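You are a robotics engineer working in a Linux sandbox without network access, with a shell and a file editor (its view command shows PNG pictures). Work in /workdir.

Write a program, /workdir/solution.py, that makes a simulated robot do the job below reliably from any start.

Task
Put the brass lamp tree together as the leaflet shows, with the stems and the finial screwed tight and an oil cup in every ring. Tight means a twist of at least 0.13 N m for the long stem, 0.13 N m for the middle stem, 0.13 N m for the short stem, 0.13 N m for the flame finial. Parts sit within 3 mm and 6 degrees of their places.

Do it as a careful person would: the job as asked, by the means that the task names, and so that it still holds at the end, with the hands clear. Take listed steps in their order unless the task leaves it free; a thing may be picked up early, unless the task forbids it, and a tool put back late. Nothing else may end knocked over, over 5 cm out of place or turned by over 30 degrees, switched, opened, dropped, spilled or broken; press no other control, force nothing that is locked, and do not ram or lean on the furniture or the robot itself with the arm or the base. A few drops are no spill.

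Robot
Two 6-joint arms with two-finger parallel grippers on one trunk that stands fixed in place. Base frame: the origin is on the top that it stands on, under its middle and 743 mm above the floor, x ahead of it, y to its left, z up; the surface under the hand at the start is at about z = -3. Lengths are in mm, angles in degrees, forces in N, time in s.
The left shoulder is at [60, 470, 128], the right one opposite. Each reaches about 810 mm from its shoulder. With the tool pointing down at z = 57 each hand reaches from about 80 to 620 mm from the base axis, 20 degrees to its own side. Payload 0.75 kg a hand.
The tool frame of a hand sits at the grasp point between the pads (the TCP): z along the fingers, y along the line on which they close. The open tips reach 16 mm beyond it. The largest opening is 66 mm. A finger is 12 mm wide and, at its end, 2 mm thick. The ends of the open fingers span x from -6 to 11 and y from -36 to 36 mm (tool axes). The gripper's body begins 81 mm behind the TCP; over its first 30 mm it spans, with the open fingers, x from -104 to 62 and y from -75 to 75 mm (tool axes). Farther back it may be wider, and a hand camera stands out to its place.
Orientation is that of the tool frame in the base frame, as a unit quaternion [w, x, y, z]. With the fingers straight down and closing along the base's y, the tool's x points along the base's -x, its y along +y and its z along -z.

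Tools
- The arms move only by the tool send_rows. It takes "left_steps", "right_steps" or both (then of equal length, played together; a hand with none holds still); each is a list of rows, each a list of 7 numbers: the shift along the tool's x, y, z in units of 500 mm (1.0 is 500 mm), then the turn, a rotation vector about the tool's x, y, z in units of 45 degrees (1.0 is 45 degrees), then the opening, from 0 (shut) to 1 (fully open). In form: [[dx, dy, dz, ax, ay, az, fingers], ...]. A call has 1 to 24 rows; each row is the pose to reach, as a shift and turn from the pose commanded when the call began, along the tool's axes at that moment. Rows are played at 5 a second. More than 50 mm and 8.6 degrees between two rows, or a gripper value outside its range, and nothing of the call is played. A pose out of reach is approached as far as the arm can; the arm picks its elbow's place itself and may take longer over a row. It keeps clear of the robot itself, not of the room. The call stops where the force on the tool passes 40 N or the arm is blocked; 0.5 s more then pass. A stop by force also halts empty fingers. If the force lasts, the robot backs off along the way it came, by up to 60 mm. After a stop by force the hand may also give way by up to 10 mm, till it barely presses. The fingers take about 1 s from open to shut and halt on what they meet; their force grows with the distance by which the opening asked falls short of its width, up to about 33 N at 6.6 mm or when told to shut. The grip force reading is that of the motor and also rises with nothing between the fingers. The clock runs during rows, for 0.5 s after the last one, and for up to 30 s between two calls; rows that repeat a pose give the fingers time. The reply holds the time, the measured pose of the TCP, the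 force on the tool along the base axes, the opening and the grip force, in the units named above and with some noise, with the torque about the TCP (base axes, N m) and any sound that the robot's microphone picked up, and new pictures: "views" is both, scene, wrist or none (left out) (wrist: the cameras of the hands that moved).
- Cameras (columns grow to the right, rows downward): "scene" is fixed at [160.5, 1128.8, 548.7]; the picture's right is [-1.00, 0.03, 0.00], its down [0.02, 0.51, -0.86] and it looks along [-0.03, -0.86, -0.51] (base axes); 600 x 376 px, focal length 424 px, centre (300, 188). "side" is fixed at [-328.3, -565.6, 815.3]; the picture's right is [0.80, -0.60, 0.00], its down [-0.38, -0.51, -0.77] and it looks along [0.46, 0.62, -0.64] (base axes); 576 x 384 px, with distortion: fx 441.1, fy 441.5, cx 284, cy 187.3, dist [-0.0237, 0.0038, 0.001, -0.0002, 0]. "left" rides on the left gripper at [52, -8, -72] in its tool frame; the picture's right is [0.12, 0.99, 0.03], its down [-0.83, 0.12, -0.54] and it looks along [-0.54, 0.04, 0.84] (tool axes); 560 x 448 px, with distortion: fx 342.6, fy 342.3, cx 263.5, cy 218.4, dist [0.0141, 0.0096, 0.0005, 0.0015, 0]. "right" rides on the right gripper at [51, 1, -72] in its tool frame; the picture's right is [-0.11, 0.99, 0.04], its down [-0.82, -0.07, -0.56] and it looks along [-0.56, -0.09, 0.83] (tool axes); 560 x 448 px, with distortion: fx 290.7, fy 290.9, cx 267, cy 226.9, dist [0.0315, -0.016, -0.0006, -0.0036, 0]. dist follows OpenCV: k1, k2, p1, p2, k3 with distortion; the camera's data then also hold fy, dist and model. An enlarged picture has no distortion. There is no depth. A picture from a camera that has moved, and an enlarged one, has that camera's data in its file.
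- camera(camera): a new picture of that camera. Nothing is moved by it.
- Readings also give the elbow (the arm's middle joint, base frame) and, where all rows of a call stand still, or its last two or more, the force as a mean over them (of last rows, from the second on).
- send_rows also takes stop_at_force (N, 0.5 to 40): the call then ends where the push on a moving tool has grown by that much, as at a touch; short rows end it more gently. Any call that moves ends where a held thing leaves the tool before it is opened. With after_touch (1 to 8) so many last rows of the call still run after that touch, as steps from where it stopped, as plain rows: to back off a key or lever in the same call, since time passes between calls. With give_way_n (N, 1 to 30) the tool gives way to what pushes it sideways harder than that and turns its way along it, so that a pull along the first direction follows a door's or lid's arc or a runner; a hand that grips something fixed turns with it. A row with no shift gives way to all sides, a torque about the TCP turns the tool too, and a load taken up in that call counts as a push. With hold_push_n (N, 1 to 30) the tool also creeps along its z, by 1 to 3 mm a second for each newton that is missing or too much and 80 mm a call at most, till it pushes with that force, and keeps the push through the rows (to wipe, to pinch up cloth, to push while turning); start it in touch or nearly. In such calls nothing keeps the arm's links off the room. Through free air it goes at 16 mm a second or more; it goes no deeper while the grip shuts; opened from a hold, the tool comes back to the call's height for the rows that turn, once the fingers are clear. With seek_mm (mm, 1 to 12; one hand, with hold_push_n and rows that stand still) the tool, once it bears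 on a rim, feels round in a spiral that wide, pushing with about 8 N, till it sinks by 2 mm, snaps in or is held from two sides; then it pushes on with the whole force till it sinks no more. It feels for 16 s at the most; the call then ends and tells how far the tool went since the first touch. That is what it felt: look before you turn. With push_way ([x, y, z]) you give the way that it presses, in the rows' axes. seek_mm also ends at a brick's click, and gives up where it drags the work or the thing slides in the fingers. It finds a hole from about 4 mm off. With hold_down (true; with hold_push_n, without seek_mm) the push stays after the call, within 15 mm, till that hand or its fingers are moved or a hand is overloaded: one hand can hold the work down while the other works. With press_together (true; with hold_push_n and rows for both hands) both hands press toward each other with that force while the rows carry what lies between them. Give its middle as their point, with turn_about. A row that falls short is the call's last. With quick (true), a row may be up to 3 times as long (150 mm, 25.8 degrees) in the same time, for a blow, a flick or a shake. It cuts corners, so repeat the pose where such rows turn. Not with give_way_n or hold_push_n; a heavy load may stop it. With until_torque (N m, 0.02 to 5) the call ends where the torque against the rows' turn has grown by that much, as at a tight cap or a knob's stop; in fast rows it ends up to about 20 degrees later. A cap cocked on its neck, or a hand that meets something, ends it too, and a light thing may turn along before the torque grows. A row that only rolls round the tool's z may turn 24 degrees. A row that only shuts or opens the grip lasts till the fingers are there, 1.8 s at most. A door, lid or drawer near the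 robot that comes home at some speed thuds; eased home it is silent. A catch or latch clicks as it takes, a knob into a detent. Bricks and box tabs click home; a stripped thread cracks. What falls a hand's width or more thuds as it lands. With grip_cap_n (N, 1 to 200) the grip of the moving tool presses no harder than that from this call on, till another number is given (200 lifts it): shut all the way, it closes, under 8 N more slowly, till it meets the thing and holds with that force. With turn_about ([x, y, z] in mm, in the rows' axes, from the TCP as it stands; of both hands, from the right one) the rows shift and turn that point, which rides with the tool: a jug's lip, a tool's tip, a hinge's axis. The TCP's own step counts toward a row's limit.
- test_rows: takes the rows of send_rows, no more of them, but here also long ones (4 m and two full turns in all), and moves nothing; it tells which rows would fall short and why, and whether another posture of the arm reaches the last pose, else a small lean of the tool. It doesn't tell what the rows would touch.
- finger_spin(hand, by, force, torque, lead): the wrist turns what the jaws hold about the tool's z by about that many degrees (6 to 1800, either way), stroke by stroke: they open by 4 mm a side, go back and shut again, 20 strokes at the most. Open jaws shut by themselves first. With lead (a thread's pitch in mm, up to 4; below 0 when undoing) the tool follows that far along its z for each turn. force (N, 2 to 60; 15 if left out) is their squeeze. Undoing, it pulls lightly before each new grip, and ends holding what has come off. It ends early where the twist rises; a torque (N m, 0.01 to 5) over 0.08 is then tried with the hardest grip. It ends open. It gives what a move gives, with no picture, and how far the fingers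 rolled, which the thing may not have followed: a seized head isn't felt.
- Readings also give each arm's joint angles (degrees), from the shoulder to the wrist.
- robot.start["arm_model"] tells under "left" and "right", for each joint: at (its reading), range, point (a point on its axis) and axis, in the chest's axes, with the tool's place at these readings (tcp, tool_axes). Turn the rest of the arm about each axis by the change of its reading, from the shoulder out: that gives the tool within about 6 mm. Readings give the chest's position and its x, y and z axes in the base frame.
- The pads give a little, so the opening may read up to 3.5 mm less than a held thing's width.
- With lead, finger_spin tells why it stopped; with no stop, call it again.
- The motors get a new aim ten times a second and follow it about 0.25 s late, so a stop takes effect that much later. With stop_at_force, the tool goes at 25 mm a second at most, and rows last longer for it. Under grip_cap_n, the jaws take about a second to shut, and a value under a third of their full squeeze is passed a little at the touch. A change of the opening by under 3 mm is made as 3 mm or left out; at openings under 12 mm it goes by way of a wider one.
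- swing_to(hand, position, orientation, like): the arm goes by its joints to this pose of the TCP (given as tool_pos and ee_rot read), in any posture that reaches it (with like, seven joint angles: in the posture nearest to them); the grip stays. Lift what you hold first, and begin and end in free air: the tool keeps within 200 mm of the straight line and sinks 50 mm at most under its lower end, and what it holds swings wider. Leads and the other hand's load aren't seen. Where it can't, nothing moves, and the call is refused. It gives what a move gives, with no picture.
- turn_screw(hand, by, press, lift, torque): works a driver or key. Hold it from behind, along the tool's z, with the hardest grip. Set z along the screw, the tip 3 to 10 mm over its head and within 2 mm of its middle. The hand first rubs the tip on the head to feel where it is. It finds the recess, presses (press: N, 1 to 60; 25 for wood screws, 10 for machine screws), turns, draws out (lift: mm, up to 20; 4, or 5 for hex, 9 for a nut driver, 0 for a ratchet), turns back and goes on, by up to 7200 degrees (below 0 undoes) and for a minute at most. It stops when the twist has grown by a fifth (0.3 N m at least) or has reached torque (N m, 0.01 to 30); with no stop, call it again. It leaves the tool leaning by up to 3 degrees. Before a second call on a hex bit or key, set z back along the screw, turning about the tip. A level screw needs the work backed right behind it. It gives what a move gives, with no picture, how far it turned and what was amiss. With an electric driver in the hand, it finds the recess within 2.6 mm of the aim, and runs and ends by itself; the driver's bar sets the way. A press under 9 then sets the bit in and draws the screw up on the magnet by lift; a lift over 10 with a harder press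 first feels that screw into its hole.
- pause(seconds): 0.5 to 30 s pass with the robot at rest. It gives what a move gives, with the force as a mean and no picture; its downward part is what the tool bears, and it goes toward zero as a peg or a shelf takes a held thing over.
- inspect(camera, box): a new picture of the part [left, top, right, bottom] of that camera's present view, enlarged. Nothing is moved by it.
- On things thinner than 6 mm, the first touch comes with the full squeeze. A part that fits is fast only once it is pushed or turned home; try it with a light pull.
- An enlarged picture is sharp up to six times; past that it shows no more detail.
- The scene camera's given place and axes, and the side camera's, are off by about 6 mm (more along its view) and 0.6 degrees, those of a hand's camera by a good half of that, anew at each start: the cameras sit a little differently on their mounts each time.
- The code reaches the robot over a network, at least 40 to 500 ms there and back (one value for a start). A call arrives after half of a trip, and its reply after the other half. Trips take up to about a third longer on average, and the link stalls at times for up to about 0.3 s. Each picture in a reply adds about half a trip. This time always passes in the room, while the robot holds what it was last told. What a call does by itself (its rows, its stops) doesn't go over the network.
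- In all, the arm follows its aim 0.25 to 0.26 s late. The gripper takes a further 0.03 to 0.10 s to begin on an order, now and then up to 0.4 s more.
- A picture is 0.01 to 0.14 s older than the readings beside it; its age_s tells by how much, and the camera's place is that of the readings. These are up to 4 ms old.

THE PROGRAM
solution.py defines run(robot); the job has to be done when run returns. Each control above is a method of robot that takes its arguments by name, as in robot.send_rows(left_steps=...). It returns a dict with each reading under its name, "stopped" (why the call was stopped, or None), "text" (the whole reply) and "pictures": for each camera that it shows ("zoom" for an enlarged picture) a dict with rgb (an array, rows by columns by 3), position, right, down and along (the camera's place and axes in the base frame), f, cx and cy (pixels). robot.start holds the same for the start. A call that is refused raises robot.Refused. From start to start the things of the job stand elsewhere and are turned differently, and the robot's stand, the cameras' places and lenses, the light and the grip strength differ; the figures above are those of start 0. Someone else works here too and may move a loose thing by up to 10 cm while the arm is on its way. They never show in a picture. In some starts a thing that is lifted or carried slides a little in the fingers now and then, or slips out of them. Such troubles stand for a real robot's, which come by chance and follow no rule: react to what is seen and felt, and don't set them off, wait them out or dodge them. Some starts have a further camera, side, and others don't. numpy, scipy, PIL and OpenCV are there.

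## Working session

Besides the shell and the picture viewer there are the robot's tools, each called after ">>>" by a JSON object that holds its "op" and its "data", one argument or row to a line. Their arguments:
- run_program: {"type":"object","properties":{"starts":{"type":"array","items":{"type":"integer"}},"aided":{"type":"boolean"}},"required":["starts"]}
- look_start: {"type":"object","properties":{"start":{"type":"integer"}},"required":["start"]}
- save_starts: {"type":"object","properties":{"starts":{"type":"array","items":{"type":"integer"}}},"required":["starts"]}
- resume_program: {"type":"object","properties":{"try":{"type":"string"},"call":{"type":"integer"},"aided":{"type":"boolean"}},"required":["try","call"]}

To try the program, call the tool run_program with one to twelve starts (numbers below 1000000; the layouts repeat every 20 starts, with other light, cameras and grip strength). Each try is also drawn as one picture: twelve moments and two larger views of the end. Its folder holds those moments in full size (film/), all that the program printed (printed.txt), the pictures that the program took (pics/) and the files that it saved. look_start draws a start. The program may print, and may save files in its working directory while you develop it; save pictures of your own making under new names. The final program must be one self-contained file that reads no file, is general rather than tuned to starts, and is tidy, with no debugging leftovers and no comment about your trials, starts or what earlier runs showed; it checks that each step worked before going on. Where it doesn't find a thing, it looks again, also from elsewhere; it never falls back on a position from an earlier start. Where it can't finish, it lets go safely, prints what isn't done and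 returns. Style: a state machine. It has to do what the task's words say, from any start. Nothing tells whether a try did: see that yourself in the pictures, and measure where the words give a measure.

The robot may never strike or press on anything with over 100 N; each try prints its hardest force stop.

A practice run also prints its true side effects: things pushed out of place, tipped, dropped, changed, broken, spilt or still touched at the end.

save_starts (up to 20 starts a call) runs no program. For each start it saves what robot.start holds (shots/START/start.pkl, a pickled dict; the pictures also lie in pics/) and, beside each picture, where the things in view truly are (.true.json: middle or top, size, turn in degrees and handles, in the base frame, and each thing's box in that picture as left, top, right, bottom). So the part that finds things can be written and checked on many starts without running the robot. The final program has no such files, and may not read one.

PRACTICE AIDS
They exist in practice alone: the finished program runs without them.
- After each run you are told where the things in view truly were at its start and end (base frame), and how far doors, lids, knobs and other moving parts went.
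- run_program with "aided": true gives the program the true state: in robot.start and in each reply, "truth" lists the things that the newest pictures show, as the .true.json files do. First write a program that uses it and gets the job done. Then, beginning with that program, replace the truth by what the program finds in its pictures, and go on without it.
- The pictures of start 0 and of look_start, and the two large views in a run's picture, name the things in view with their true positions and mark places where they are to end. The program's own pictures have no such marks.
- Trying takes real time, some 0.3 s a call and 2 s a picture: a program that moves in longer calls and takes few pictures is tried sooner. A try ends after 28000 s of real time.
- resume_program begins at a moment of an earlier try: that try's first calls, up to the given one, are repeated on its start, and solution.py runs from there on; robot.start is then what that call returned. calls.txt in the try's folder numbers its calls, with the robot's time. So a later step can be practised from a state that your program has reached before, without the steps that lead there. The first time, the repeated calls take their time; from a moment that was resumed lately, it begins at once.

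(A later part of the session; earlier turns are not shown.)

```bash
cd /workdir && cat src/h_hand.py
```

```text
# --------------------------------------------------------------------------------------
# What a hand does with the parts; each skill raises Trouble where it does not work out
# --------------------------------------------------------------------------------------

SEEN = 0.5      # least quality of a match close to where the part is expected
HOVER = 42      # how high over its seat a part is brought
# Where to try a hole, in mm from where it was seen, along the tool's axes.
TRIES = [(0, 0), (0, 0), (2, 0), (-2, 0), (0, 2), (0, -2), (0, 0)]
# N m beyond the wrist's friction. The middle stem gets the most, so that it stays put under the parts above.
TORQUES = {LONG_STEM: 0.25, MIDDLE_STEM: 0.33, SHORT_STEM: 0.23, FINIAL: 0.23}


class Hand:
    def __init__(self, world, arm):
        self.world, self.arm = world, arm
        self.idle_twists = [0.14] * 3   # what the wrist reads while a part turns freely

    # Getting about and looking

    def travel(self, tool):
        self.arm.follow(Planner(self.world, self.arm).route(self.arm.reach(tool)))

    def park(self):
        rest = pose([230, 1.1 * self.arm.shoulder[1], 290], DOWN)
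        if norm((self.arm.here() - rest)[:3, 3]) > 30:
            self.travel(rest)

    def measure(self, thing):
        """The frame of a loose part, from a close look."""
        world, arm = self.world, self.arm
        load = Load(thing.part, world.frame_of(thing))
        view, match = world.match(arm, *load, 14, self.covers(load))
        if match.quality < GOOD:
            world.things.remove(thing)
            raise Trouble(f"the {thing.part.name} is not where it was")
        if thing.perch is not None:
            return world.fused(arm, view, thing.part, thing.perch, match, [10] * 6)
        world.add(arm, view.q, thing, match)
        world.adjust()
        return world.fused(arm, view, thing.part, world.frame_of(thing), match, (10, 10, .7, .2, .2, 20))

    def by_its_hole(self, part, frame, covers=()):
        """The frame of a wide part, made good by a close look at its middle."""
        if part.radius > 25 and part is not FOOT:
            view, match = self.world.match(self.arm, part, frame, 5, covers, circle(15, part.seat))
            if match.quality > SEEN:
                return self.world.fused(self.arm, view, part, frame, match, (3, 3, .2, .2, .2, .2))
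        return frame

    def covers(self, load):
        """The parts that may hide this one."""
        held = [Load(arm.load.part, arm.here() @ arm.load.frame) for arm in self.world.arms if arm.load]
        return held + [other for other in self.world.known() if other.frame[2, 3] > load.frame[2, 3] + 1]

    def see_on_lamp(self, load, distance, spread=(50, 50, 1, .2, .2, 10)):
        """The frame of a part of the lamp as it shows now, or None."""
        view, match = self.world.match(self.arm, *load, distance, self.covers(load))
        return self.world.fused(self.arm, view, *load, match, spread) if match.quality > SEEN else None

    def locate(self, carrier):
        """Correct the lamp's place by the part that is to carry the next one.

        A loose cross may hang to one side, so how much higher it shows is given back, not applied."""
        world, held = self.world, self.arm.load and self.arm.load.part
        vague = held in SCREWED and carrier.part is not CROWN     # too little of it shows to tell its height
        frame = self.see_on_lamp(carrier, 8, (15, 15, 0.3 if vague else 3, .2, .2, 10))
        if frame is None:
            raise world.lamp_is_gone()
        if held and held not in CUPS:
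            frame = self.by_its_hole(carrier.part, frame, self.covers(carrier))
        shift = (frame - carrier.frame)[:3, 3]
        hang = shift[2] if carrier.part.rings else 0.0
        world.shift_lamp(shift - hang * UP)
        if carrier.part.rings:
            world.turn_tier(carrier.part, heading(frame[:3, 0]) - heading(carrier.frame[:3, 0]))
        return hang

    def look_under_dish(self):
        """The dish hides the foot from the hand that holds it, so the other hand sees if the foot is there."""
        world, foot = self.world, self.world.top()
        helper = Hand(world, next(arm for arm in world.arms if arm is not self.arm))
        side = heading(helper.arm.shoulder[:2] - world.site)
        tool = Planner(world, helper.arm).viewpoint(apply(foot.frame, FOOT.middle), 280, side, 45).frame
        if tool is not None:
            helper.travel(tool)
            frame = helper.see_on_lamp(foot, 110)
            helper.park()
            if frame is not None and norm((frame - foot.frame)[:2, 3]) > 14:
                raise world.lamp_is_gone()

    def find_lamp(self):
        """Correct the lamp's place and the turn of its crosses from a view of the whole."""
        world, view = self.world, self.arm.picture()
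        for load, distance in ((world.top(), 12), (world.lamp[0], 110)):
            frame = self.see_on_lamp(load, distance)
            if frame is not None:
                world.shift_lamp((frame - load.frame)[:3, 3] * [1, 1, 0])
                break
        for cross in world.on_lamp(*TIERS):
            world.turn_tier(cross.part, world.rough_heading(view, self.arm.camera(view), cross.part))

    def see_cups(self, cross):
        """Turn a cross exactly as its cups show it; tells for each cup whether it shows in its ring."""
        cups = self.world.on_lamp(TIERS[cross])
        frames = [self.see_on_lamp(cup, 8, (50, 50, 2, .2, .2, 10)) for cup in cups]
        places = [[cup.frame[:2, 3], frame[:2, 3]] for cup, frame in zip(cups, frames) if frame is not None]
        if len(places) > 1:
            before, seen = ((places - np.mean(places, axis=0)) @ [1, 1j]).T
            self.world.turn_tier(cross, np.angle(seen @ before.conj(), deg=True))
        return [frame is not None for frame in frames]

    def check_load(self):
        """See how the part lies in the fingers, where it may slide at any time."""
        world, arm, part = self.world, self.arm, self.arm.load.part
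        frame = arm.here() @ arm.load.frame
        view, match = world.match(arm, part, frame, 7)
        for pivot in (0, -12, 12, -24, 24, -36, 36):
            if match.quality < GOOD:
                guess = arm.here() @ pose(PAD, ry(pivot)) @ pose(-PAD) @ arm.load.frame
                other = fit(view, part, world.to_camera(arm.camera(view), guess), (30, 18, 12, 8, 3), [5] * 6)
                match = max(match, other, key=lambda each: each.quality)
        if match.quality < SEEN:
            raise Trouble(f"the {part.name} has slipped")
        frame = self.by_its_hole(part, world.fused(arm, view, part, frame, match, [5] * 6))
        arm.load = Load(part, inverse(arm.tool(view.q)) @ frame)

    # Taking and putting down

    def holding(self, frame, rise=0.0):
        """The tool pose that holds the part so far above this frame."""
        return shifted(frame @ inverse(self.arm.load.frame), rise * UP)

    def height_over(self, frame):
        return (self.arm.here() @ self.arm.load.frame - frame)[2, 3]

    def clasp(self, move):
        """Shut the fingers on the thing; gives its frame."""
        world, arm, part = self.world, self.arm, move.thing.part
        width, arm.opening = move.grip.width * world.scale, OPEN
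        self.travel(world.frame_of(move.thing) @ move.grasp @ BACK_OFF)
        frame = self.measure(move.thing)
        tool = frame @ move.grasp
        near = tool @ pose([0, 0, -16])
        arm.opening = min(width + (8 if part is CROWN else 16), OPEN)
        arm.line(near, 8)
        arm.settle(near, PAD, 1.2, 3)
        arm.line(tool, 5)
        arm.settle(tool, PAD, 1.2 if move.grip.lean else 0.6)
        arm.grip(0)
        world.things.remove(move.thing)
        if not -6 < arm.width - width < 3:
            raise Trouble(f"the fingers missed the {part.name}")
        return frame

    def pick(self, move):
        arm, frame = self.arm, self.clasp(move)
        arm.load = Load(move.thing.part, inverse(arm.here()) @ frame)
        arm.line(self.holding(frame, 45), 12)
        self.check_load()

    def withdraw(self):
        """Let go and back off."""
        arm, tool = self.arm, self.arm.here()
        arm.grip(arm.width + (8 if arm.load and arm.load.part is CROWN else 16))
        arm.load = None
        arm.line(tool @ BACK_OFF, 12)
        arm.grip(OPEN)

    def set_down(self, frame):
        """Where the part cannot be made out in the fingers, it is put down as it was last seen."""
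        arm = self.arm
        self.travel(self.holding(frame, 40))
        with contextlib.suppress(Trouble):
            self.check_load()
        arm.line(self.holding(frame, 7))
        arm.line(self.holding(frame, -2), 3, pressing=True)
        thing = thing_at(arm.load.part, arm.here() @ arm.load.frame)
        self.world.things.append(thing)
        self.withdraw()
        self.measure(thing)

    def get_free(self):
        """Put down or let go of whatever the hand still holds."""
        world, arm = self.world, self.arm
        if arm.load:
            arm.grip(0)
        if arm.load and arm.width > 4:
            if norm(arm.here()[:2, 3] - world.site) < 120 or arm.here()[2, 3] < 60:
                arm.line(shifted(arm.here(), 45 * UP), 8)
            self.set_down(Errand(world, thing_at(arm.load.part, arm.here() @ arm.load.frame)).resting_place(arm))
        elif arm.opening < OPEN:
            self.withdraw()

    def drag(self, move):
        """The foot is too heavy to lift: slide it by its stud."""
        arm, frame = self.arm, self.clasp(move)
        in_hand = inverse(arm.here()) @ frame
        way = (move.target - frame)[:3, 3] * [1, 1, 0]
        arm.line(shifted(arm.here(), way + 10 * unit(way) + 5 * UP), 4, pressing=True)
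        arm.line(arm.here(), 4)
        self.world.things.append(thing_at(FOOT, arm.here() @ in_hand))
        self.withdraw()

    def swing_tier(self, move):
        """Turn a loose cross by one of its cups."""
        arm, frame = self.arm, self.clasp(move)
        goal = move.target @ inverse(move.thing.perch) @ arm.here()
        arm.line(goal, 3)
        arm.settle(goal, PAD, 0.6, 3)
        self.withdraw()

    # Putting parts on the lamp

    def line_up(self, target, rise, miss):
        """Look at the part and at the lamp, and hold the one just over its seat on the other."""
        world, arm, part = self.world, self.arm, self.arm.load.part
        if part is DISH:
            self.travel(self.holding(target, rise + 18))
            self.check_load()
        else:
            self.travel(Planner(world, arm).past_load(self.holding(target, HOVER), apply(target, circle(18))))
            self.check_load()
            hang = self.locate(world.carrier(part))
            target = min(world.seats(part), key=lambda seat: norm((seat - target) * [20, 20, 20, 1]))
            target = shifted(target, hang * (part in CUPS) * UP)
            arm.line(self.holding(target, HOVER - 5))
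        over = self.holding(target, rise) @ pose([*miss, 0])
        if part in SCREWED and slant(over) < 176:
            raise Trouble(f"the {part.name} sits askew in the fingers")
        arm.line(over, 8)
        arm.settle(over, arm.load.frame[:3, 3])
        return target

    def sink(self, target, depth):
        """Lower a part that slips into its place; tells whether it gets there."""
        arm = self.arm
        arm.press(arm.load.frame[:3, 3], self.height_over(target) - depth + 11)
        if self.height_over(target) > depth - 4.5:
            return False
        if depth > 11:
            arm.line(self.holding(target, -3), 5, pressing=True)
        return self.height_over(target) < 6

    def put_on(self, target):
        """Set the part over its stud or into its ring, feeling for the hole if it does not go in at once."""
        arm, part = self.arm, self.arm.load.part
        depth, fit_in = self.world.depth(part), self.catch_thread if part in SCREWED else self.sink
        for miss in TRIES:
            target = self.line_up(target, depth + 4, miss)
            seated = fit_in(target, depth)
            if part is DISH:
                self.look_under_dish()
            if seated:
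                self.world.lamp.append(Load(part, target.copy()))
                return
            arm.line(shifted(arm.here(), (depth + 16 - self.height_over(target)) * UP), 8)
        raise Trouble(f"the {part.name} does not go into its place")

    # Screwing

    def sweep(self):
        """How far the wrist may roll either way before the camera's bracket nears the forearm."""
        return 135 if self.arm.q[4] > 100 else 160

    def catch_thread(self, target, depth):
        """Press the part on and give it its first turn; tells whether it then holds against a light pull."""
        arm = self.arm
        arm.press(arm.load.frame[:3, 3], self.height_over(target) - depth + 8)
        arm.roll(self.sweep() - arm.q[5], 14)
        low = arm.here()
        arm.line(shifted(low, 8 * UP), 3, pressing=True)
        caught = (arm.here() - low)[2, 3] < 4.5
        arm.line(low, 3, pressing=True)
        return caught

    def regrip(self, angle):
        """Open, roll the wrist to this angle and take the top part anew; gives its height over its seat."""
        world, arm = self.world, self.arm
        part, seat = world.top()
        arm.load = None
        arm.grip(max(SCREWED[part].width, 25) + 14)
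        arm.roll(angle - arm.q[5], 22)
        frame = self.see_on_lamp(world.top(), 9, (8, 8, 8, .2, .2, 10))
        if frame is None:
            raise Trouble(f"the {part.name} is not on its stud")
        turn = arm.here()[:3, :3]
        middle = apply(frame, SCREWED[part].height * world.scale * UP)
        tool = pose(middle, turn_onto(turn[:, 2], -UP) @ turn) @ pose(-ON_AXIS)
        arm.aim = arm.q
        arm.line(tool, 4)
        arm.settle(tool, ON_AXIS, 0.8, 2)
        arm.grip(0)
        return frame[2, 3] - seat[2, 3]

    def twist(self):
        """One stroke, step by step; gives the torques felt if the top part comes to resist enough."""
        arm, part = self.arm, self.world.top().part
        turned, felt, strain = 0, [], 0.0
        while turned < 2 * self.sweep() - 8:
            step = 8 if felt and felt[-1] < 0.05 else 3
            arm.roll(step, step)
            if arm.width < 12:
                raise Trouble(f"the fingers slipped off the {part.name}")
            turned += step
            felt.append(arm.twist - np.median(self.idle_twists))
            strain = max(0.0, strain + felt[-1] - 0.13)     # it builds up where the pads or the foot slide round
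            if felt[-1] > TORQUES[part] or strain > 0.45:
                return felt
            if felt[-1] < 0.07:
                self.idle_twists.append(arm.twist)
        return []

    def run_down(self, quick_strokes):
        """Turn the top part down its thread until it bears on its seat."""
        for stroke in range(14):
            if self.regrip(-self.sweep()) > 2.9 and stroke < quick_strokes:
                self.arm.roll(2 * self.sweep(), 14)
            elif self.twist():
                return
        raise Trouble(f"the {self.world.top().part.name} does not run down")

    def tighten(self):
        """The parts below settle under the first twists, so repeat them until the top part stays put."""
        part, firm = self.world.top().part, 0
        for _ in range(12):
            self.regrip(-self.sweep())
            felt = self.twist()
            firm = firm + 1 if felt and np.median(felt) > 0.145 else 0
            if firm > (part is LONG_STEM):
                return
        raise Trouble(f"the {part.name} does not get tight")

    def loosen(self):
        self.regrip(60)
        self.arm.roll(-120, 14)
        self.withdraw()
```

```bash
cd /workdir && cat src/i_job.py
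```

```text
# --------------------------------------------------------------------------------------
# The job: each state does its work and returns the next state
# --------------------------------------------------------------------------------------

# Points on the left half of the table whose views cover it; the right half mirrors them.
SURVEY = [(280, 110), (480, 110), (80, 130), (120, 290), (300, 370), (500, 370), (470, 630), (270, 620), (90, 670)]
PATIENCE = 12   # how often a state may come round for one part before the job is given up


class Job:
    def __init__(self, robot):
        self.robot, self.world = robot, World(robot)
        self.hands = [Hand(self.world, arm) for arm in self.world.arms]
        self.hand = self.hands[0]
        self.move = NO_MOVE
        self.tight = set()
        self.clue = np.array([250.0, 0.0])      # where a missing part is most likely to be
        self.sides = itertools.count(0, 100)    # every new look is from another side
        self.visits = collections.Counter()     # how often each state has been entered at each step

    def run(self):
        state = self.survey
        while state:
            visit = state, len(self.world.lamp)
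            self.visits[visit] += 1
            try:
                state = state() if self.visits[visit] <= PATIENCE else self.finish()
            except (Trouble, self.robot.Refused) as trouble:
                print("Trouble:", trouble)
                state = self.recover

    def use(self, arm):
        """Work with this arm, the other one out of its way."""
        if arm is None:
            raise Trouble("no arm can make the next move")
        for hand in self.hands:
            if hand.arm is not arm:
                self.hand = hand
                hand.park()
        self.hand = self.hands[self.world.arms.index(arm)]
        return self.hand

    def look(self, point, distance, side=None, steepness=78):
        """Bring the camera that has the better view to bear on a point; tells whether one can."""
        side = next(self.sides) if side is None else side
        views = {arm: Planner(self.world, arm).viewpoint(np.asarray(point, float), distance, side, steepness)
                 for arm in self.world.arms}
        arm = min(views, key=lambda each: views[each].cost + 15 * (each is not self.hand.arm))
        if views[arm].frame is not None:
            self.use(arm).travel(views[arm].frame)
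        return views[arm].frame is not None

    # Finding the parts

    def survey(self):
        for arm in self.world.arms:
            arm.line(pose([*arm.here()[:2, 3] * [0.9, 1] + [0, arm.shoulder[1] / 12], 290], DOWN), 30)
        for arm in self.world.arms:
            for k, (x, y) in enumerate(SURVEY):
                point = np.array([x, y * np.sign(arm.shoulder[1]), 0])
                tool = Planner(self.world, arm).viewpoint(point, 400, 130 * k, 78).frame
                if tool is not None:
                    self.use(arm).travel(tool)
                    self.world.scan(arm, repeats=2)
        return self.search

    def search(self):
        """Look for the parts that are not accounted for: where there was doubt, on the lamp, and everywhere."""
        world, cleared = self.world, [(0, 0)]
        self.clear_up_doubts(cleared)
        if world.lamp and norm(self.clue - world.site) < 130:
            self.search_lamp(cleared)
        grid = [np.array([x, side * y, 0]) for side in (1, -1) for x, y in SURVEY]
        for point in sorted(grid, key=lambda spot: norm(spot[:2] - self.clue)):
            if world.missing() and self.look(point, 330):
                world.scan(self.hand.arm)
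                self.clear_up_doubts(cleared)
        if world.lamp:
            self.search_lamp(cleared)
        if world.missing():
            raise Trouble("not found: " + ", ".join(part.name for part in world.missing()))
        world.doubts = []
        return self.choose if world.lamp else self.choose_site

    def clear_up_doubts(self, cleared):
        """Look closely at the brass that has not been recognised."""
        world = self.world
        while world.missing() and len(cleared) < 25:
            known = np.array([thing.place[:2] for thing in world.things] + cleared)
            world.doubts = [spot for spot in world.doubts if norm(known - spot[:2], axis=1).min() > 25]
            if not world.doubts:
                return
            point = min(world.doubts, key=lambda spot: norm(spot[:2] - self.clue))
            cleared.append(point[:2])
            if self.look(point, 300):
                world.scan(self.hand.arm, repeats=0 if world.lamp else 1, thorough=bool(world.lamp))

    def search_lamp(self, cleared):
        """Look in between the arms of the large cross: on the seat, in the drip dish and on the foot."""
        world = self.world
        first = sum(heading(cross.frame[:3, 0]) for cross in world.on_lamp(LARGE_CROSS)) + 45
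        for side in first + np.arange(0, 360, 90):
            nooks = [[*(world.site + radius * direction(side)[:2]), world.table + height]
                     for radius, height in ((30, 50), (70, 22))]
            if world.missing() and self.look(nooks[0], 240, side, steepness=50):
                world.scan(self.hand.arm, thorough=True)
                for part in world.missing()[:1]:
                    seat = [apply(self.move.target, part.middle)] if self.move.final else []
                    any(world.hunt(self.hand.arm, part, point) for point in nooks + seat)
        self.clear_up_doubts(cleared)

    # Getting the foot to where the lamp can be built

    def choose_site(self):
        """The lamp stays where its foot is, unless no arm would reach its top there."""
        world = self.world
        world.map_ground()
        foot = next(thing for thing in world.things if thing.part is FOOT)
        arm = world.nearest_arm(foot.place)
        for side in (0, 120, 240):
            tool = Planner(world, arm).viewpoint(np.append(foot.place[:2], 30), 220, side, 78).frame
            if tool is not None:
                self.use(arm).travel(tool)
                self.hand.measure(foot)
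        world.site = best_site(world, foot)
        if norm(world.site - foot.place[:2]) > 1:
            return self.clear_way
        world.things.remove(foot)
        world.lamp.append(Load(FOOT, world.frame_of(foot)))
        return self.choose

    def clear_way(self):
        world = self.world
        foot = next(thing for thing in world.things if thing.part is FOOT)
        for thing in in_the_way(world, foot, world.site):
            self.move = Errand(world, thing).aside()
            return self.pick
        goal = shifted(world.frame_of(foot), [*(world.site - foot.place[:2]), 0])
        self.move = Errand(world, foot).move(foot, [Choice(0, goal)])
        return self.drag

    def drag(self):
        self.use(self.move.arm).drag(self.move)
        return self.choose_site

    # Building

    def choose(self):
        """Find the next move towards the leaflet's next step."""
        world = self.world
        if not world.lamp:
            return self.clear_way
        if world.top().part in SCREWED.keys() - self.tight:
            return self.resume_screwing
        if not world.to_go():
            return self.finish
        part = world.to_go()[0]
        for thing in world.things if part in (DISH, LARGE_CROSS) else ():
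            if thing.part is not part and norm(thing.place[:2] - world.site) < 240:
                self.move = Errand(world, thing).before_it_is_shut_in()
                if self.move.arm:
                    return self.pick
        things = [thing for thing in world.things if thing.part is part]
        self.move = cheapest([NO_MOVE] + [Errand(world, thing).towards(world.seats(part)) for thing in things])
        if self.move.arm:
            return self.pick
        for thing in things:    # they may not lie as they seemed to
            world.things.remove(thing)
            world.doubts.append(np.append(thing.place[:2], 0))
        return self.search

    def pick(self):
        move = self.move
        hand = self.use(move.arm)
        if move.final and move.thing.part is DISH:      # the dish will hide the foot from this hand
            hand.travel(move.target @ move.grasp @ BACK_OFF @ BACK_OFF)
            hand.locate(self.world.top())
        hand.pick(move)
        return self.put_on if move.final else self.put_down

    def put_down(self):
        self.hand.set_down(self.move.target)
        return self.choose

    def put_on(self):
        hand, part, target = self.hand, self.move.thing.part, self.move.target
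        if part in SCREWED:     # begin with the wrist rolled far back
            q = hand.arm.reach(hand.holding(target, HOVER))
            hand.put_on(target @ pose(rotation=rz(q[5] + (120 if q[4] > 100 else 145))))
            hand.run_down(quick_strokes=5 if part is FINIAL else 2)
            return self.tighten
        hand.put_on(target)
        hand.withdraw()
        return self.check

    def over_the_top(self):
        """Bring the nearer hand over the lamp's top part."""
        world = self.world
        part, frame = world.top()
        hand = self.use(world.nearest_arm(world.site))
        turn = rz(heading(world.site - hand.arm.shoulder[:2])) @ DOWN
        hand.travel(pose(apply(frame, (part.height * world.scale + 30) * UP), turn))
        return hand

    def resume_screwing(self):
        self.over_the_top().run_down(quick_strokes=0)
        return self.tighten

    def tighten(self):
        self.hand.tighten()
        self.tight.add(self.world.top().part)
        self.hand.withdraw()
        return self.check

    def check(self):
        """See that the last part sits where it should; look again from elsewhere before doubting it."""
        world, load, found = self.world, self.world.lamp[-1], None
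        twice_tight = load.part in self.tight and self.visits[self.tighten, len(world.lamp)] > 1
        for again in range(3):
            if again:
                self.look(load.frame[:3, 3], 170, steepness=60)
            frame = self.hand.see_on_lamp(load, 12, [10] * 6)
            if twice_tight or (frame is not None and (frame - load.frame)[2, 3] < 3.5 and slant(frame) < 5.5):
                tier_is_full = load.part is SMALL_CUP and SMALL_CUP not in world.to_go()
                return self.inspect if tier_is_full or load.part in (MIDDLE_STEM, SHORT_STEM, FINIAL) else self.choose
            found = frame if found is None else found
        if load.part in self.tight:
            self.tight.remove(load.part)
        else:
            world.take_off(load)
            world.things += [] if found is None else [thing_at(load.part, found, perched=True)]
        raise Trouble(f"the {load.part.name} is not seated")

    def inspect(self):
        """Look at the lamp from above: where it stands, how its crosses are turned, whether the cups are in."""
        world = self.world
        crosses = [cross for cross in TIERS if world.on_lamp(cross)]
        cups = [cup for cross in crosses for cup in world.on_lamp(TIERS[cross])]
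        seen = np.zeros(len(cups), bool)
        for distance in (300, 260, 220, 280):
            if self.look(world.on_lamp(FOOT, *crosses)[-1].frame[:3, 3], distance):
                self.hand.find_lamp()
                seen |= np.array([shows for cross in crosses for shows in self.hand.see_cups(cross)], bool)
                if seen.all():
                    break
        for cup in itertools.compress(cups, ~seen):
            world.take_off(cup)
        if world.to_go()[:1] in ([SHORT_STEM], [CROWN]):
            state, leeway, tries = (self.loosen, 2.5, 2) if SHORT_STEM in self.tight else (self.stagger, 1.3, 5)
            if abs(self.swing()) > leeway and self.visits[state, len(world.lamp)] < tries:
                return state
        return self.search

    def swing(self):
        """The turn that the small cross needs, allowing for what the screwing still to come will do to it."""
        return self.world.stagger_error() + DRAG * len({SHORT_STEM, FINIAL} - self.tight)

    def loosen(self):
        """The short stem has taken the small cross too far along: undo it a little."""
        self.tight.remove(SHORT_STEM)
        self.over_the_top().loosen()
        return self.inspect

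    def stagger(self):
        """Bring the arms of the small cross midway between those of the large one."""
        world, moves = self.world, []
        angle = np.clip(self.swing(), -20, 20)
        for (part, frame), goal in zip(world.tier(SMALL_CROSS)[1:], world.tier(SMALL_CROSS, angle)[1:]):
            cup = Thing(part, 0, frame[:3, 3], perch=frame)
            moves.append(Errand(world, cup).move(cup, [Choice(0, goal.frame)]))
        move = cheapest(moves)
        hand = self.use(move.arm)
        world.things.append(move.thing)
        hand.swing_tier(move)
        world.turn_tier(SMALL_CROSS, angle)
        return self.inspect

    def recover(self):
        """Get the hand free, then find out how things stand."""
        world, arm = self.world, self.hand.arm
        self.clue = arm.here()[:2, 3]
        world.doubts.append(np.append(self.clue, 0))
        arm.shunned.append(arm.goal)
        self.hand.get_free()
        if len(world.lamp) == 1:    # a bare foot is looked for like any loose part
            world.doubts.append(world.lamp.pop().frame[:3, 3])
        if world.lamp and world.top().part in SCREWED.keys() - self.tight:
            self.look(world.top().frame[:3, 3], 170, steepness=60)
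            if self.hand.see_on_lamp(world.top(), 12) is None:
                world.take_off(world.top())
        return self.inspect if world.lamp and norm(self.clue - world.site) < 250 else self.search

    def finish(self):
        for hand in self.hands:
            for step in (hand.get_free, hand.park):
                with contextlib.suppress(Trouble, self.robot.Refused):
                    step()
        loose = [load.part for load in self.world.on_lamp(*SCREWED) if load.part not in self.tight]
        undone = [f"{part.name} not tight" for part in loose] + [f"{part.name} not on" for part in self.world.to_go()]
        if self.world.on_lamp(SMALL_CROSS) and abs(self.world.stagger_error()) > 6:
            undone.append("small cross not midway between the arms of the large one")
        print("Not done: " + ", ".join(undone) if undone else "The lamp is together.")


def run(robot):
    Job(robot).run()
```

```bash
cd /workdir && cat src/c_vision.py src/d_model.py
```

```text
# --------------------------------------------------------------------------------------
# Pictures: brass blobs, and the fit of a part's outline and rims to the edges in a picture
# --------------------------------------------------------------------------------------

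BRASS = 0.2     # least redness of brass; the table and the robot have less
TABLE = 0.05    # least greenness of the table
FINGER_COLOUR = np.array([1.0, 0.99, 0.88])


def grown(mask, margin):
    return cv2.dilate(np.uint8(mask), np.ones((2 * margin + 1,) * 2, np.uint8)) > 0


class View:
    """One picture and its lens. Points are in the camera's frame."""

    def __init__(self, picture, balance=1.0):
        self.focal = np.array([picture["f"], picture.get("fy", picture["f"])])
        self.centre = np.array([picture["cx"], picture["cy"]]) - 0.5
        self.distortion = np.array(picture.get("dist", np.zeros(5)), float)
        axes = np.column_stack([picture["right"], picture["down"], picture["along"]])
        self.given = pose(picture["position"], Rotation.from_matrix(axes).as_matrix())
        self.image = cv2.GaussianBlur(np.float32(picture["rgb"] * balance), (0, 0), 0.9)
        red, green, blue = cv2.split(self.image)
        self.brass = (red - blue > BRASS * (red + blue + 12)) | ((red > 200) & (red > 0.93 * green))
        self.bare = cv2.blur((green - red) / (green + red + 12), (3, 3)) > TABLE
        self.size = np.array(red.shape[::-1])
        self.hidden = np.zeros(red.shape, bool)

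    def project(self, points):
        x, y = (points[:, :2] / np.maximum(points[:, 2:], 5.0)).T
        k1, k2, p1, p2, k3 = self.distortion
        r = np.minimum(x * x + y * y, 2.0)
        gain = 1 + r * (k1 + r * (k2 + r * k3))
        return self.centre + self.focal * np.column_stack([
            x * gain + 2 * p1 * x * y + p2 * (r + 2 * x * x),
            y * gain + 2 * p2 * x * y + p1 * (r + 2 * y * y)])

    def rays(self, pixels):
        flat = (np.asarray(pixels, float).reshape(-1, 1, 2) - self.centre) / self.focal
        flat = cv2.undistortPoints(flat, np.eye(3), self.distortion).reshape(-1, 2)
        return np.column_stack([flat, np.ones(len(flat))])

    def shows(self, pixels, border=3):
        inside = ((pixels > border) & (pixels < self.size - 1 - border)).all(axis=1)
        columns, rows = np.clip(np.rint(pixels), 0, self.size - 1).astype(int).T
        return inside & ~self.hidden[rows, columns]

    def paint(self, pieces, margin=0):
        """Mask of the pixels that these convex pieces cover."""
        mask = np.zeros(self.hidden.shape, np.uint8)
        for piece in pieces:
            if piece[:, 2].max() > 10:
                hull = cv2.convexHull(np.rint(self.project(piece) * 8).astype(np.int32))
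                cv2.fillConvexPoly(mask, hull, 1, shift=3)
        return grown(mask, margin)

    def blobs(self, least):
        """Masks of the patches of brass, holes filled, the largest first."""
        brass = cv2.morphologyEx(np.uint8(self.brass & ~self.hidden), cv2.MORPH_CLOSE, np.ones((3, 3), np.uint8))
        borders = cv2.findContours(brass, cv2.RETR_EXTERNAL, cv2.CHAIN_APPROX_SIMPLE)[0]
        borders = sorted((b for b in borders if cv2.contourArea(b) > least), key=cv2.contourArea)
        return [cv2.drawContours(np.zeros_like(brass), [b], 0, 1, -1) > 0 for b in reversed(borders)]

    def edges(self, pixels, normals, outline, reach):
        """All edges that cross the normals: whose normal, how far along it, and how clear."""
        steps = np.arange(-reach - 3, reach + 3.1, 0.5)
        grid = (pixels[:, None] + steps[:, None] * normals[:, None]).astype(np.float32)
        along = (normals[:, None, ::-1] * [1.5, -1.5]).astype(np.float32)
        one, two = (cv2.remap(self.image, grid + side, None, cv2.INTER_LINEAR,
                              borderMode=cv2.BORDER_REPLICATE) for side in (along, -along))
        colours = (one + two) / 2
        level = colours.mean(axis=2)[:, 5:-5] + 25
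        slope = norm(colours[:, 6:-4] - colours[:, 4:-6], axis=2)
        skew = norm(one - two, axis=2)[:, 6:-6] / 3
        before, here, after = slope[:, :-2], slope[:, 1:-1], slope[:, 2:]
        contrast = here / level[:, 1:-1]
        peaks = np.nonzero((here >= before) & (here > after) & (contrast > 0.03) & (here > 2 * skew))
        redness = (colours[..., 0] - colours[..., 2]) / (colours[..., 0] + colours[..., 2] + 12)
        leaves_brass = np.clip(np.minimum(redness[:, :-12], 1.5 * BRASS) - redness[:, 12:], 0, 0.25)
        strengths = (contrast / (contrast + 0.08) + 3 * outline[:, None] * leaves_brass)[peaks]
        fine = 0.25 * (before - after)[peaks] / (before - 2 * here + after)[peaks]
        return peaks[0], steps[6:-6][peaks[1]] + fine, strengths


def contour(view, part, frame, count=300):
    """What shows of a part's outline and rims: points, pixels, normals and rim numbers (0: outline)."""
    eye = inverse(frame)[2, 3]
    shapes = (part.pieces + [rim for rim in part.rims if rim[0, 2] < eye]
              + [rim for rim in part.lower_rims if rim[0, 2] > eye])
    points = apply(frame, np.vstack(shapes))
    pixels = view.project(points)
    first = np.cumsum([0] + [len(shape) for shape in shapes])
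    hulls = [a + cv2.convexHull(pixels[a:b].astype(np.float32), returnPoints=False)[:, 0]
             for a, b in zip(first, first[1:])]
    start, end = np.concatenate(hulls), np.concatenate([np.roll(hull, -1) for hull in hulls])
    bounds = np.cumsum([0] + [len(hull) for hull in hulls])
    sides = bounds[:len(part.pieces) + 1]
    way = pixels[end] - pixels[start]
    length = norm(way, axis=1) + 1e-9
    normals = way[:, ::-1] * [1, -1] / length[:, None]
    run = np.concatenate([[0], np.cumsum(length)])
    spacing = max(3.0, run[-1] / (2 * count))
    marks = np.arange(0.01, run[-1], spacing)
    side = np.searchsorted(run, marks) - 1
    share = ((marks - run[side]) / length[side])[:, None]
    samples = points[start[side]] * (1 - share) + points[end[side]] * share
    spots = view.project(samples)
    walls = slice(0, sides[-1])
    beyond = (spots + 0.4 * normals[side]) @ normals[walls].T - (normals * pixels[start]).sum(1)[walls]
    covered = np.maximum.reduceat(beyond, sides[:-1], axis=1) < 0.1
    rim = np.searchsorted(bounds[len(part.pieces):], side, side="right")
    bottoms, tops = np.array([(piece[:, 2].min(), piece[:, 2].max()) for piece in part.pieces]).T
    heights = ((samples - frame[:3, 3]) @ frame[:3, 2])[:, None]
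    in_front = np.where(heights < eye, tops > heights + 0.5, bottoms < heights - 0.5)
    keep = ~(covered & ((rim == 0)[:, None] | in_front)).any(axis=1) & view.shows(spots)
    return samples[keep], spots[keep], normals[side][keep], rim[keep]


def slide(view, part, frame, distance):
    """The frame moved across the line of sight to where the contour meets the most edges."""
    _, pixels, normals, _ = contour(view, part, frame, count=200)
    reach = distance * view.focal[0] / frame[2, 3]
    step = max(1.0, reach / 22)
    small = cv2.resize(view.image, None, fx=1 / step, fy=1 / step, interpolation=cv2.INTER_AREA)
    small = np.log(cv2.GaussianBlur(small, (0, 0), 0.6) + 25)
    slope = cv2.Sobel(small, -1, 1, 0) + 1j * cv2.Sobel(small, -1, 0, 1)
    grain = (slope ** 2).sum(axis=2)
    span = int(reach / step) + 1
    grain = np.pad(grain / (np.abs(grain) + 0.25), span + 1)
    columns, rows = np.rint((pixels + 0.5) / step + 0.5).astype(int).T
    score = np.zeros((2 * span + 1,) * 2)
    for row, column, turn in zip(rows, columns, (normals @ [1, -1j]) ** 2):
        score += (grain[row:row + 2 * span + 1, column:column + 2 * span + 1] * turn).real
    shifts = np.stack(np.meshgrid(*[np.arange(-span, span + 1)] * 2), axis=2).reshape(-1, 2)
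    best = np.argmax(score.ravel() * (1 - 0.15 * (shifts ** 2).sum(axis=1) / span ** 2))
    return shifted(frame, [*(shifts[best] * step * frame[2, 3] / view.focal), 0])


Match = collections.namedtuple("Match", "frame information quality")


def fit(view, part, frame, reaches=(14, 8, 3), spread=(5, 5, 5, 3, 3, 3)):
    """Refine a part's frame on the picture's edges; quality is the share of its contour found."""
    prior = np.diag(1 / np.square(spread, dtype=float))
    dice = np.random.default_rng(0)
    moved = np.zeros(6)
    for reach in reaches:
        points, pixels, normals, rim = contour(view, part, frame)
        rows, offsets, strengths = view.edges(pixels, normals, rim == 0, reach) if len(points) else ((),) * 3
        if len(rows) < 20:
            return Match(frame, prior, 0.0)
        push = np.column_stack([normals, -(normals * points[:, :2]).sum(axis=1) / points[:, 2]])
        push *= view.focal[0] / points[:, 2:]
        slopes = np.hstack([push, np.radians(np.cross(points - frame[:3, 3], push))])[rows]
        shares = np.bincount(rim)[rim] ** -0.5
        shares /= shares.sum()
        votes, width = 100 * strengths * shares[rows], 0.9 + reach / 12
        picks = dice.choice(len(rows), (800, 6), p=votes / votes.sum())
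        drawn = slopes[picks].transpose(0, 2, 1)
        changes = np.linalg.solve(drawn @ slopes[picks] + prior,
                                  drawn @ offsets[picks][..., None] - (prior @ moved)[:, None])[..., 0]
        changes[0] = 0
        scores = np.exp(-((changes @ slopes.T - offsets) / width).clip(-4, 4) ** 2 / 2) @ votes
        change = changes[np.argmax(scores - (changes + moved) ** 2 @ prior.diagonal() / 2)]
        for _ in range(5):
            weights = votes * np.exp(-((offsets - slopes @ change) / width) ** 2 / 2) / width ** 2
            information = slopes.T @ (slopes * weights[:, None])
            change = np.linalg.solve(information + prior, slopes.T @ (weights * offsets) - prior @ moved)
        frame, moved = nudged(frame, change), moved + change
    found = np.unique(rows[np.abs(offsets - slopes @ change) < 1.3])
    return Match(frame, information, float(shares[found].sum()))


# --------------------------------------------------------------------------------------
# The arms' geometry, and the errors in it that the pictures reveal
# --------------------------------------------------------------------------------------

LINKS = np.array([[0, 0, 0], [0, 0, 0], [59.5, 0, 299.95], [299.95, 0, 0], [0, 0, 0], [0, 0, 0]])
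AXES = np.array([[0, 0, 1], [0, 1, 0], [0, 1, 0], [1, 0, 0], [0, 1, 0], [1, 0, 0]], float)
ZERO = np.array([0, 0, 90, 0, 0, 0])
HAND_LENGTH = 199.63
LIMITS = np.array([[-175, -104, 2, -175, -105, -175], [175, 70, 178, 175, 126, 175]], float)
MASSES = (1.0, 1.0, 0.8)    # at the elbow, at the wrist and half way along the hand

# How large the errors may be: joint offsets, give under load, shift and turn of the camera.
ERROR_SPREAD = np.array([1.5, 1, 1, 5, 2, 2.5, 1e-3, .2, .2, .7, .7, 1e-3, .4, .4, .5, .3, .3, .3])


class Linkage:
    """One arm. Joint angles q are those of the motors; the links truly stand a little off."""

    def __init__(self, side, start):
        self.side = side
        self.signs = np.array([-1, 1, 1, -1, 1, -1]) if side == "left" else np.ones(6)
        self.shoulder = np.array([60.0, -470.0 * self.signs[0], 128.0])
        self.errors = np.zeros(len(ERROR_SPREAD))
        self.lens = View(start["pictures"][side])
        self.given_mount = inverse(self.read_tool(start)) @ self.lens.given
        self.mount, self.mount_quality = self.given_mount, 0.6
        self.width = start[side + "_grip_width"]
        self.check_mount(self.lens)
        shown = self.lens.image[self.lens.paint(placed(inverse(self.mount), fingers(self.width)))]
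        self.balance = unit(FINGER_COLOUR) / unit(np.median(shown, axis=0))     # undoes the colour cast

    def check_mount(self, view):
        """Find where the camera truly sits from how the fingertips look in its picture."""
        tool, opening = inverse(self.given_mount), self.width
        tips = list(itertools.product((-14, 20), (-opening / 2 - 12, opening / 2 + 12), (-10, 30)))
        view.hidden = ~view.paint([apply(tool, tips)])
        match = fit(view, Part("fingers", fingers(opening), [], 0), tool, (30, 12, 5, 3), (3, 3, 4, .2, .2, .2))
        if match.quality > self.mount_quality:
            self.mount, self.mount_quality = inverse(match.frame), match.quality

    def read_tool(self, reply):
        w, x, y, z = reply[self.side + "_ee_rot"]
        return pose(reply[self.side + "_tool_pos"], Rotation.from_quat([x, y, z, w]).as_matrix())

    def read_joints(self, reply):
        rough = np.delete(reply[self.side + "_joint angles"], 2) * self.signs
        return self.nearest(self.read_tool(reply), rough)

    def links(self, angles):
        """The frames of the six links and of the tool."""
        frames = [pose(self.shoulder)]
        for link, axis, angle in zip(LINKS, AXES, angles - ZERO):
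            frames.append(frames[-1] @ pose(link, rot(axis * angle)))
        return np.array(frames[1:] + [frames[-1] @ pose([HAND_LENGTH, 0, 0], ry(90))])

    def pivots(self, frames):
        """A point on each joint's axis, and the axes."""
        return frames[:6, :3, 3], np.einsum("nij,nj->ni", frames[:6, :3, :3], AXES)

    def loads(self, q):
        """The moment of the arm's weight about each joint, in arbitrary units."""
        frames = self.links(q)
        origins, axes = self.pivots(frames)
        centres = np.array([origins[2], origins[3], (origins[3] + frames[6, :3, 3]) / 2])
        beyond = np.array(MASSES) * (np.arange(6)[:, None] < [2, 3, 6])
        lever = (beyond[..., None] * (centres - origins[:, None])).sum(axis=1)
        return (lever[:, 0] * axes[:, 1] - lever[:, 1] * axes[:, 0]) / 540

    def bent(self, q):
        return q + self.errors[:6] + self.errors[6:12] * self.loads(q)

    def tool(self, q):
        return self.links(self.bent(q))[6]

    def eye(self):
        """The camera in the tool's frame."""
        return pose(self.errors[12:15], rot(self.errors[15:])) @ self.mount

    def postures(self, tool):
        """Angles of the ideal links that give this tool pose: one set for each bend of the wrist."""
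        wrist = tool[:3, 3] - HAND_LENGTH * tool[:3, 2] - self.shoulder
        upper, fore, span = norm(LINKS[2]), norm(LINKS[3]), norm(wrist)
        if not 50 < span < upper + fore:
            return []
        crank = heading(LINKS[2, [2, 0]])
        rise = np.degrees(np.arccos((upper ** 2 + span ** 2 - fore ** 2) / (2 * upper * span)))
        bend = np.degrees(np.arccos((upper ** 2 + fore ** 2 - span ** 2) / (2 * upper * fore)))
        arm = [heading(wrist), angle_between(wrist, UP) - rise - crank, 180 - bend + crank]
        rest = (rz(arm[0]) @ ry(arm[1] + arm[2] - 90)).T @ tool[:3, :3] @ ry(-90)
        return [np.array(arm + [heading([-way * rest[2, 0], way * rest[1, 0]]),
                                way * angle_between(rest[:, 0], AXES[3]),
                                heading(way * rest[0, [2, 1]])]) for way in (1, -1)]

    def nearest(self, tool, like):
        return min(self.postures(tool), key=lambda q: norm(q - like), default=like)

    def unbent(self, angles):
        q = angles - self.errors[:6]
        return q + angles - self.bent(q)


class Thing:
    """A loose part. On the table, place holds its x, y and heading; on anything else, perch is its frame."""

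    def __init__(self, part, tilt, place, perch=None):
        self.part, self.tilt, self.place, self.perch = part, tilt, np.array(place, float), perch
        self.score = 1.0


def thing_at(part, frame, perched=False):
    """The thing that lies in this frame; on the table it settles into the nearest way of resting."""
    tilt = min(part.tilts, key=lambda angle: abs(angle - slant(frame)))
    if perched and not part.rings:
        tilt = slant(frame) if len(part.tilts) > 1 and 15 < slant(frame) < 165 else tilt
        frame = pose(frame[:3, 3], rz(heading(frame[:3, 2])) @ ry(slant(frame)))
    yaw = heading(frame[:3, 2] if tilt % 180 else frame[:3, 0])
    return Thing(part, tilt, [*frame[:2, 3], yaw], frame.copy() if perched else None)


Sighting = collections.namedtuple("Sighting", "linkage q loads thing frame information")


def mismatch(part, expected, seen):
    """Shift and turn from one frame to another; a round part's spin does not count."""
    if part.rings:
        turn = rotvec(seen[:3, :3] @ expected[:3, :3].T)
    else:
        turn = np.degrees(np.cross(expected[:3, 2], seen[:3, 2]))
    return np.concatenate([seen[:3, 3] - expected[:3, 3], turn])


def trust(match):
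    """The weight of a match, allowing for what the edges themselves cannot tell."""
    sight = match.frame[:3, 3]
    doubt = np.diag([0.1 + 0.001 * norm(sight)] * 3 + [0.25] * 3) ** 2
    doubt[:3, :3] += np.outer(sight, sight) * 0.003 ** 2
    return np.linalg.inv(doubt + np.linalg.inv(match.information / 3 + np.eye(6) * 1e-4))


class Calibration:
    """Adjusts the arms' errors, the table's height, the kit's size and the things' places."""

    def __init__(self, linkages):
        self.linkages = linkages
        self.table, self.scale = -4.0, 0.96
        self.sightings = []
        self.start = self.values()
        self.spread = np.concatenate([ERROR_SPREAD, ERROR_SPREAD, [6.0, 0.06]])

    def values(self):
        return np.concatenate([arm.errors for arm in self.linkages] + [[self.table, self.scale]])

    def frame_of(self, thing):
        if thing.perch is not None:
            return thing.perch
        x, y, yaw = thing.place
        turn = rz(yaw) @ ry(thing.tilt)
        return pose([x, y, self.table - self.scale * (thing.part.points @ turn[2]).min()], turn)

    def to_camera(self, camera, frame):
        """Where a part of nominal size would have to be to look the same."""
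        return stretched(inverse(camera) @ frame, 1 / self.scale)

    def add(self, linkage, q, thing, match):
        self.sightings.append(Sighting(linkage, q, linkage.loads(q), thing, match.frame, trust(match)))

    def linearise(self, sighting):
        """What is left unexplained of a sighting, and its slopes by the values and the place."""
        arm, thing = sighting.linkage, sighting.thing
        frames = arm.links(sighting.q + arm.errors[:6] + arm.errors[6:12] * sighting.loads)
        camera, frame = frames[6] @ arm.eye(), self.frame_of(thing)
        expected, back = self.to_camera(camera, frame), camera[:3, :3].T
        origins, axes = arm.pivots(frames)
        origins, axes = np.vstack([origins, [frames[6, :3, 3]] * 3]), np.vstack([axes, frames[6, :3, :3].T])
        turns = -np.vstack([back @ np.radians(np.cross(axes, frame[:3, 3] - origins)).T / self.scale,
                            back @ axes.T])
        shift = np.eye(6, 3) @ back / self.scale
        own = np.hstack([turns[:, :6], turns[:, :6] * sighting.loads, -shift @ axes[6:].T, turns[:, 6:]])
        by_scale = shift @ (camera[:3, 3] - [*thing.place[:2], self.table]) / self.scale
        by_values = np.column_stack([own * (arm is other) for other in self.linkages] + [shift[:, 2], by_scale])
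        by_yaw = mismatch(thing.part, expected, nudged(expected, np.concatenate([[0, 0, 0], back[:, 2]])))
        return mismatch(thing.part, expected, sighting.frame), by_values, np.column_stack([shift[:, :2], by_yaw])

    def adjust(self, widths=(40, 6, 4)):
        things = list(dict.fromkeys(sighting.thing for sighting in self.sightings))
        size = len(self.spread)
        for width in widths:
            normal = np.diag(np.concatenate([self.spread ** -2, np.full(3 * len(things), 1e-4)]))
            pull = np.concatenate([(self.start - self.values()) / self.spread ** 2, np.zeros(3 * len(things))])
            for sighting in self.sightings:
                left, by_values, by_place = self.linearise(sighting)
                slopes = np.hstack([by_values, by_place])
                weight = sighting.information / (1 + left @ sighting.information @ left / width ** 2)
                used = np.r_[:size, size + 3 * things.index(sighting.thing) + np.arange(3)]
                normal[np.ix_(used, used)] += slopes.T @ weight @ slopes
                pull[used] += slopes.T @ weight @ left
            change = np.linalg.solve(normal, pull)
            for arm, step in zip(self.linkages, change[:size - 2].reshape(2, -1)):
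                arm.errors += step
            self.table, self.scale = self.table + change[size - 2], self.scale + change[size - 1]
            for thing, step in zip(things, change[size:].reshape(-1, 3)):
                thing.place += step
```

```bash
cd /workdir && cat lg.sh dev/e17.py dev/e18.py; ./lg.sh 031_start122 108 145 'identify|match' 260
```

```text
#!/bin/sh
# usage: lg.sh RUN from to [exclude-regex]
grep -vE "stops so far: [0-9]+, the hardest at [0-9]+ N$|${4:-XXXX}" /workdir/runs/$1/dev.txt | awk -F'[][ ]' -v a=$2 -v b=$3 '$2>=a && $2<=b' | sed 's/  */ /g' | cut -c1-${5:-170}
_T0=time.time()
@hook(Job,'recover')
def _(f,s):
    n=open('dev.txt').read().count('not found')
    if n>1 or s.visits[s.recover,len(s.world.lamp)]>4 or _N[0]>2200: return s.finish
    return f(s)
_RG=[None]; _DONE=set()
def main(robot):
    _RG[0]=np.random.default_rng(int(robot.start['pictures']['left']['rgb'].sum())); _DONE.add(('bias',_RG[0].choice([0,5,-5]))); Job(robot).run()
@hook(Hand,'put_on')
def _(f,s,target):
    w,arm=s.world,s.arm; n=len(w.lamp); rg=_RG[0]; part=arm.load.part
    if n not in _DONE and rg.random()<(0.08 if part in CUPS else 0.13):
        _DONE.add(n); over=s.holding(target,HOVER+18*(part is DISH)); d=rg.uniform(15,90)
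        s.travel(shifted(over,d*unit((arm.here()-over)[:3,3]*[1,1,0]))); note('INJECT',part.name,'d',float(d),(arm.here()@arm.load.frame)[:3,3]); arm.grip(arm.width+10); arm.grip(0); raise Trouble('injected drop')
    _DONE.add(n); return f(s,target)
@hook(Job,'swing')
def _(f,s): return f(s)+(0 if s.world.on_lamp(SHORT_STEM) else [x[1] for x in _DONE if type(x) is tuple][0])
[109 t123] move r 1 [298.2 -32.8 218.6] err [-1.4 1.5 0. ] dq [ 0.23 0.08 -0.1 0.01 -0.05 -0.21] F [-6.1, -9.7, -3.5] w 66.00
[112 t123] STATE choose_site
[113 t126] move r 1 [318.3 -36.8 160.9] err [ 0.3 -0.2 0.4] dq [-0.02 -0.17 0.19 -0.06 -0.22 0.31] F [-8.4, -9.3, -3.0] w 66.00
[115 t129] move r 1 [286.4 -23.9 168.3] err [-0.5 -0.9 -0.1] dq [ 0.03 0.04 -0.06 -0.09 0.38 0.03] F [7.3, 13.7, 2.8] w 66.00
[117 t131] move r 1 [281.8 -63. 160.9] err [-0. 0.9 0. ] dq [ 0.04 0.03 0. 0.08 -0.24 -0.29] F [5.0, 11.1, 0.5] w 66.00
[118 t131] CHECKPOINT site
[118 t131] SITE [204.2 -50.1] table -5.01 scale 97.93 [-0.3 0. -0.6 -0.9 -2.1 -1.1] [-2.2 -0.3 -0.3 3.7 1. -3.6]
[118 t131] STATE clear_way
[118 t131] PICK right drip dish 0 [276.6 -16.9 -2.1] cost 109.93 leans 0 0 to [ 40. -120. -5.] 
[119 t135] move r 1 [277.3 -20.3 65.3] err [ 1. -1.3 -0.9] dq [-0.18 -0.02 0.22 0.02 -0.11 0.09] F [-5.0, -12.7, -0.6] w 66.00
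[121 t137] move r 3 [277.9 -17.9 31.3] err [ 1.5 0.4 10.9] dq [-0.07 -0.82 -0.75 -0.16 1.23 0.13] F [-0.7, -6.1, 15.5] w 39.30
[122 t139] move r 1 [277.9 -17.9 31.3] err [ 1.7 0.9 10.5] dq [-0.15 -1.07 -0.23 0.06 0.39 -0.56] F [-1.4, -6.2, 25.0] w 39.80
[123 t141] move r 1 [277.9 -17.9 31.3] err [ 1.9 1. 10.1] dq [-0.14 -1.15 0. -0.02 0.03 -0.26] F [-1.5, -7.1, 35.3] w 40.00
[124 t142] TEXT send_rows stopped in row 5 (right hand): the force on the tool passed its limit at 40 N (the readings are from after the stop); the commanded pose is now the measured one
[124 t142] PRINT Trouble: the right arm was stopped: stopped in row 5 (right hand): the force on the tool passed its limit at 40 N (the readings are from after the stop); the commanded pose is now the measured one
[124 t142] STATE recover
[126 t146] move r 4 [279.1 -17.7 92.7] err [ 3.6 -1.6 3.5] dq [-0.38 -0.43 0.05 -0.19 -0.03 -0.34] F [0.3, -0.1, -6.1] w 55.20
[127 t147] STATE search
[127 t147] STATE choose_site
[129 t156] move r 1 [266.6 -22. 168.4] err [-0.8 0.9 -2.7] dq [ 0.11 0.2 0.2 0.05 -0.27 -0.04] F [-4.2, -12.0, -4.7] w 66.00
[132 t166] move r 1 [286.7 -23.6 168.5] err [-0.6 -1.1 3. ] dq [ 0.05 -0.58 0.39 -0.14 -0.17 0.16] F [6.6, 14.6, 2.6] w 66.00
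[134 t168] move r 1 [282.2 -62.6 161.2] err [0.5 0.8 0.1] dq [-0.09 0.2 -0.31 0.21 0.18 -0.14] F [4.7, 10.8, 1.3] w 66.00
[135 t168] CHECKPOINT site
[135 t168] SITE [219.9 -56.2] table -5.20 scale 97.96 [-0.2 0. -0.6 -0.9 -2.1 -1.1] [-2.3 -0.4 -0.3 3.7 1. -3.6]
[135 t168] STATE clear_way
[135 t168] PICK right drip dish 0 [277.8 -14.6 -2.1] cost 113.03 leans 0 0 to [ 40. -120. -5.2] 
[136 t172] move r 1 [279.7 -17.6 65.1] err [-1. -0.5 -1.3] dq [ 0.1 -0.12 0.46 -0.05 -0.37 0.17] F [-5.3, -12.4, -1.5] w 66.00
[138 t175] move r 3 [279.1 -17.2 31.5] err [ 1.8 0.8 11.1] dq [-0.11 -0.76 -0.91 -0.08 1.28 -0.23] F [1.1, 1.7, 16.8] w 39.80
[139 t177] move r 1 [279.1 -17.2 31.5] err [ 2.1 1. 10.8] dq [-0.07 -0.97 -0.45 -0.26 0.61 0.16] F [1.0, -2.2, 24.5] w 40.00
[140 t178] move r 1 [279.1 -17.2 31.5] err [ 2.6 1.5 10.5] dq [-0.27 -1.02 -0.3 0.21 0.21 -0.6 ] F [-0.1, -4.8, 34.6] w 40.70
[141 t180] TEXT send_rows stopped in row 5 (right hand): the force on the tool passed its limit at 43 N (the readings are from after the stop); the commanded pose is now the measured one
[141 t180] PRINT Trouble: the right arm was stopped: stopped in row 5 (right hand): the force on the tool passed its limit at 43 N (the readings are from after the stop); the commanded pose is now the measured one
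[141 t180] STATE recover
[143 t183] move r 4 [281.1 -17.1 93.1] err [3.8 0.3 5.1] dq [-0.31 -0.4 -0.3 -0.15 -0.1 -0.37] F [0.2, 2.5, -4.9] w 55.20
[144 t185] STATE search
[144 t185] STATE choose_site
[145 t187] move r 1 [319.6 -35.7 161.2] err [-0.9 0.7 2.1] dq [ 0.05 -0.16 -0.08 0.23 0.03 -0.09] F [-1.3, -1.3, -5.7] w 66.00
```

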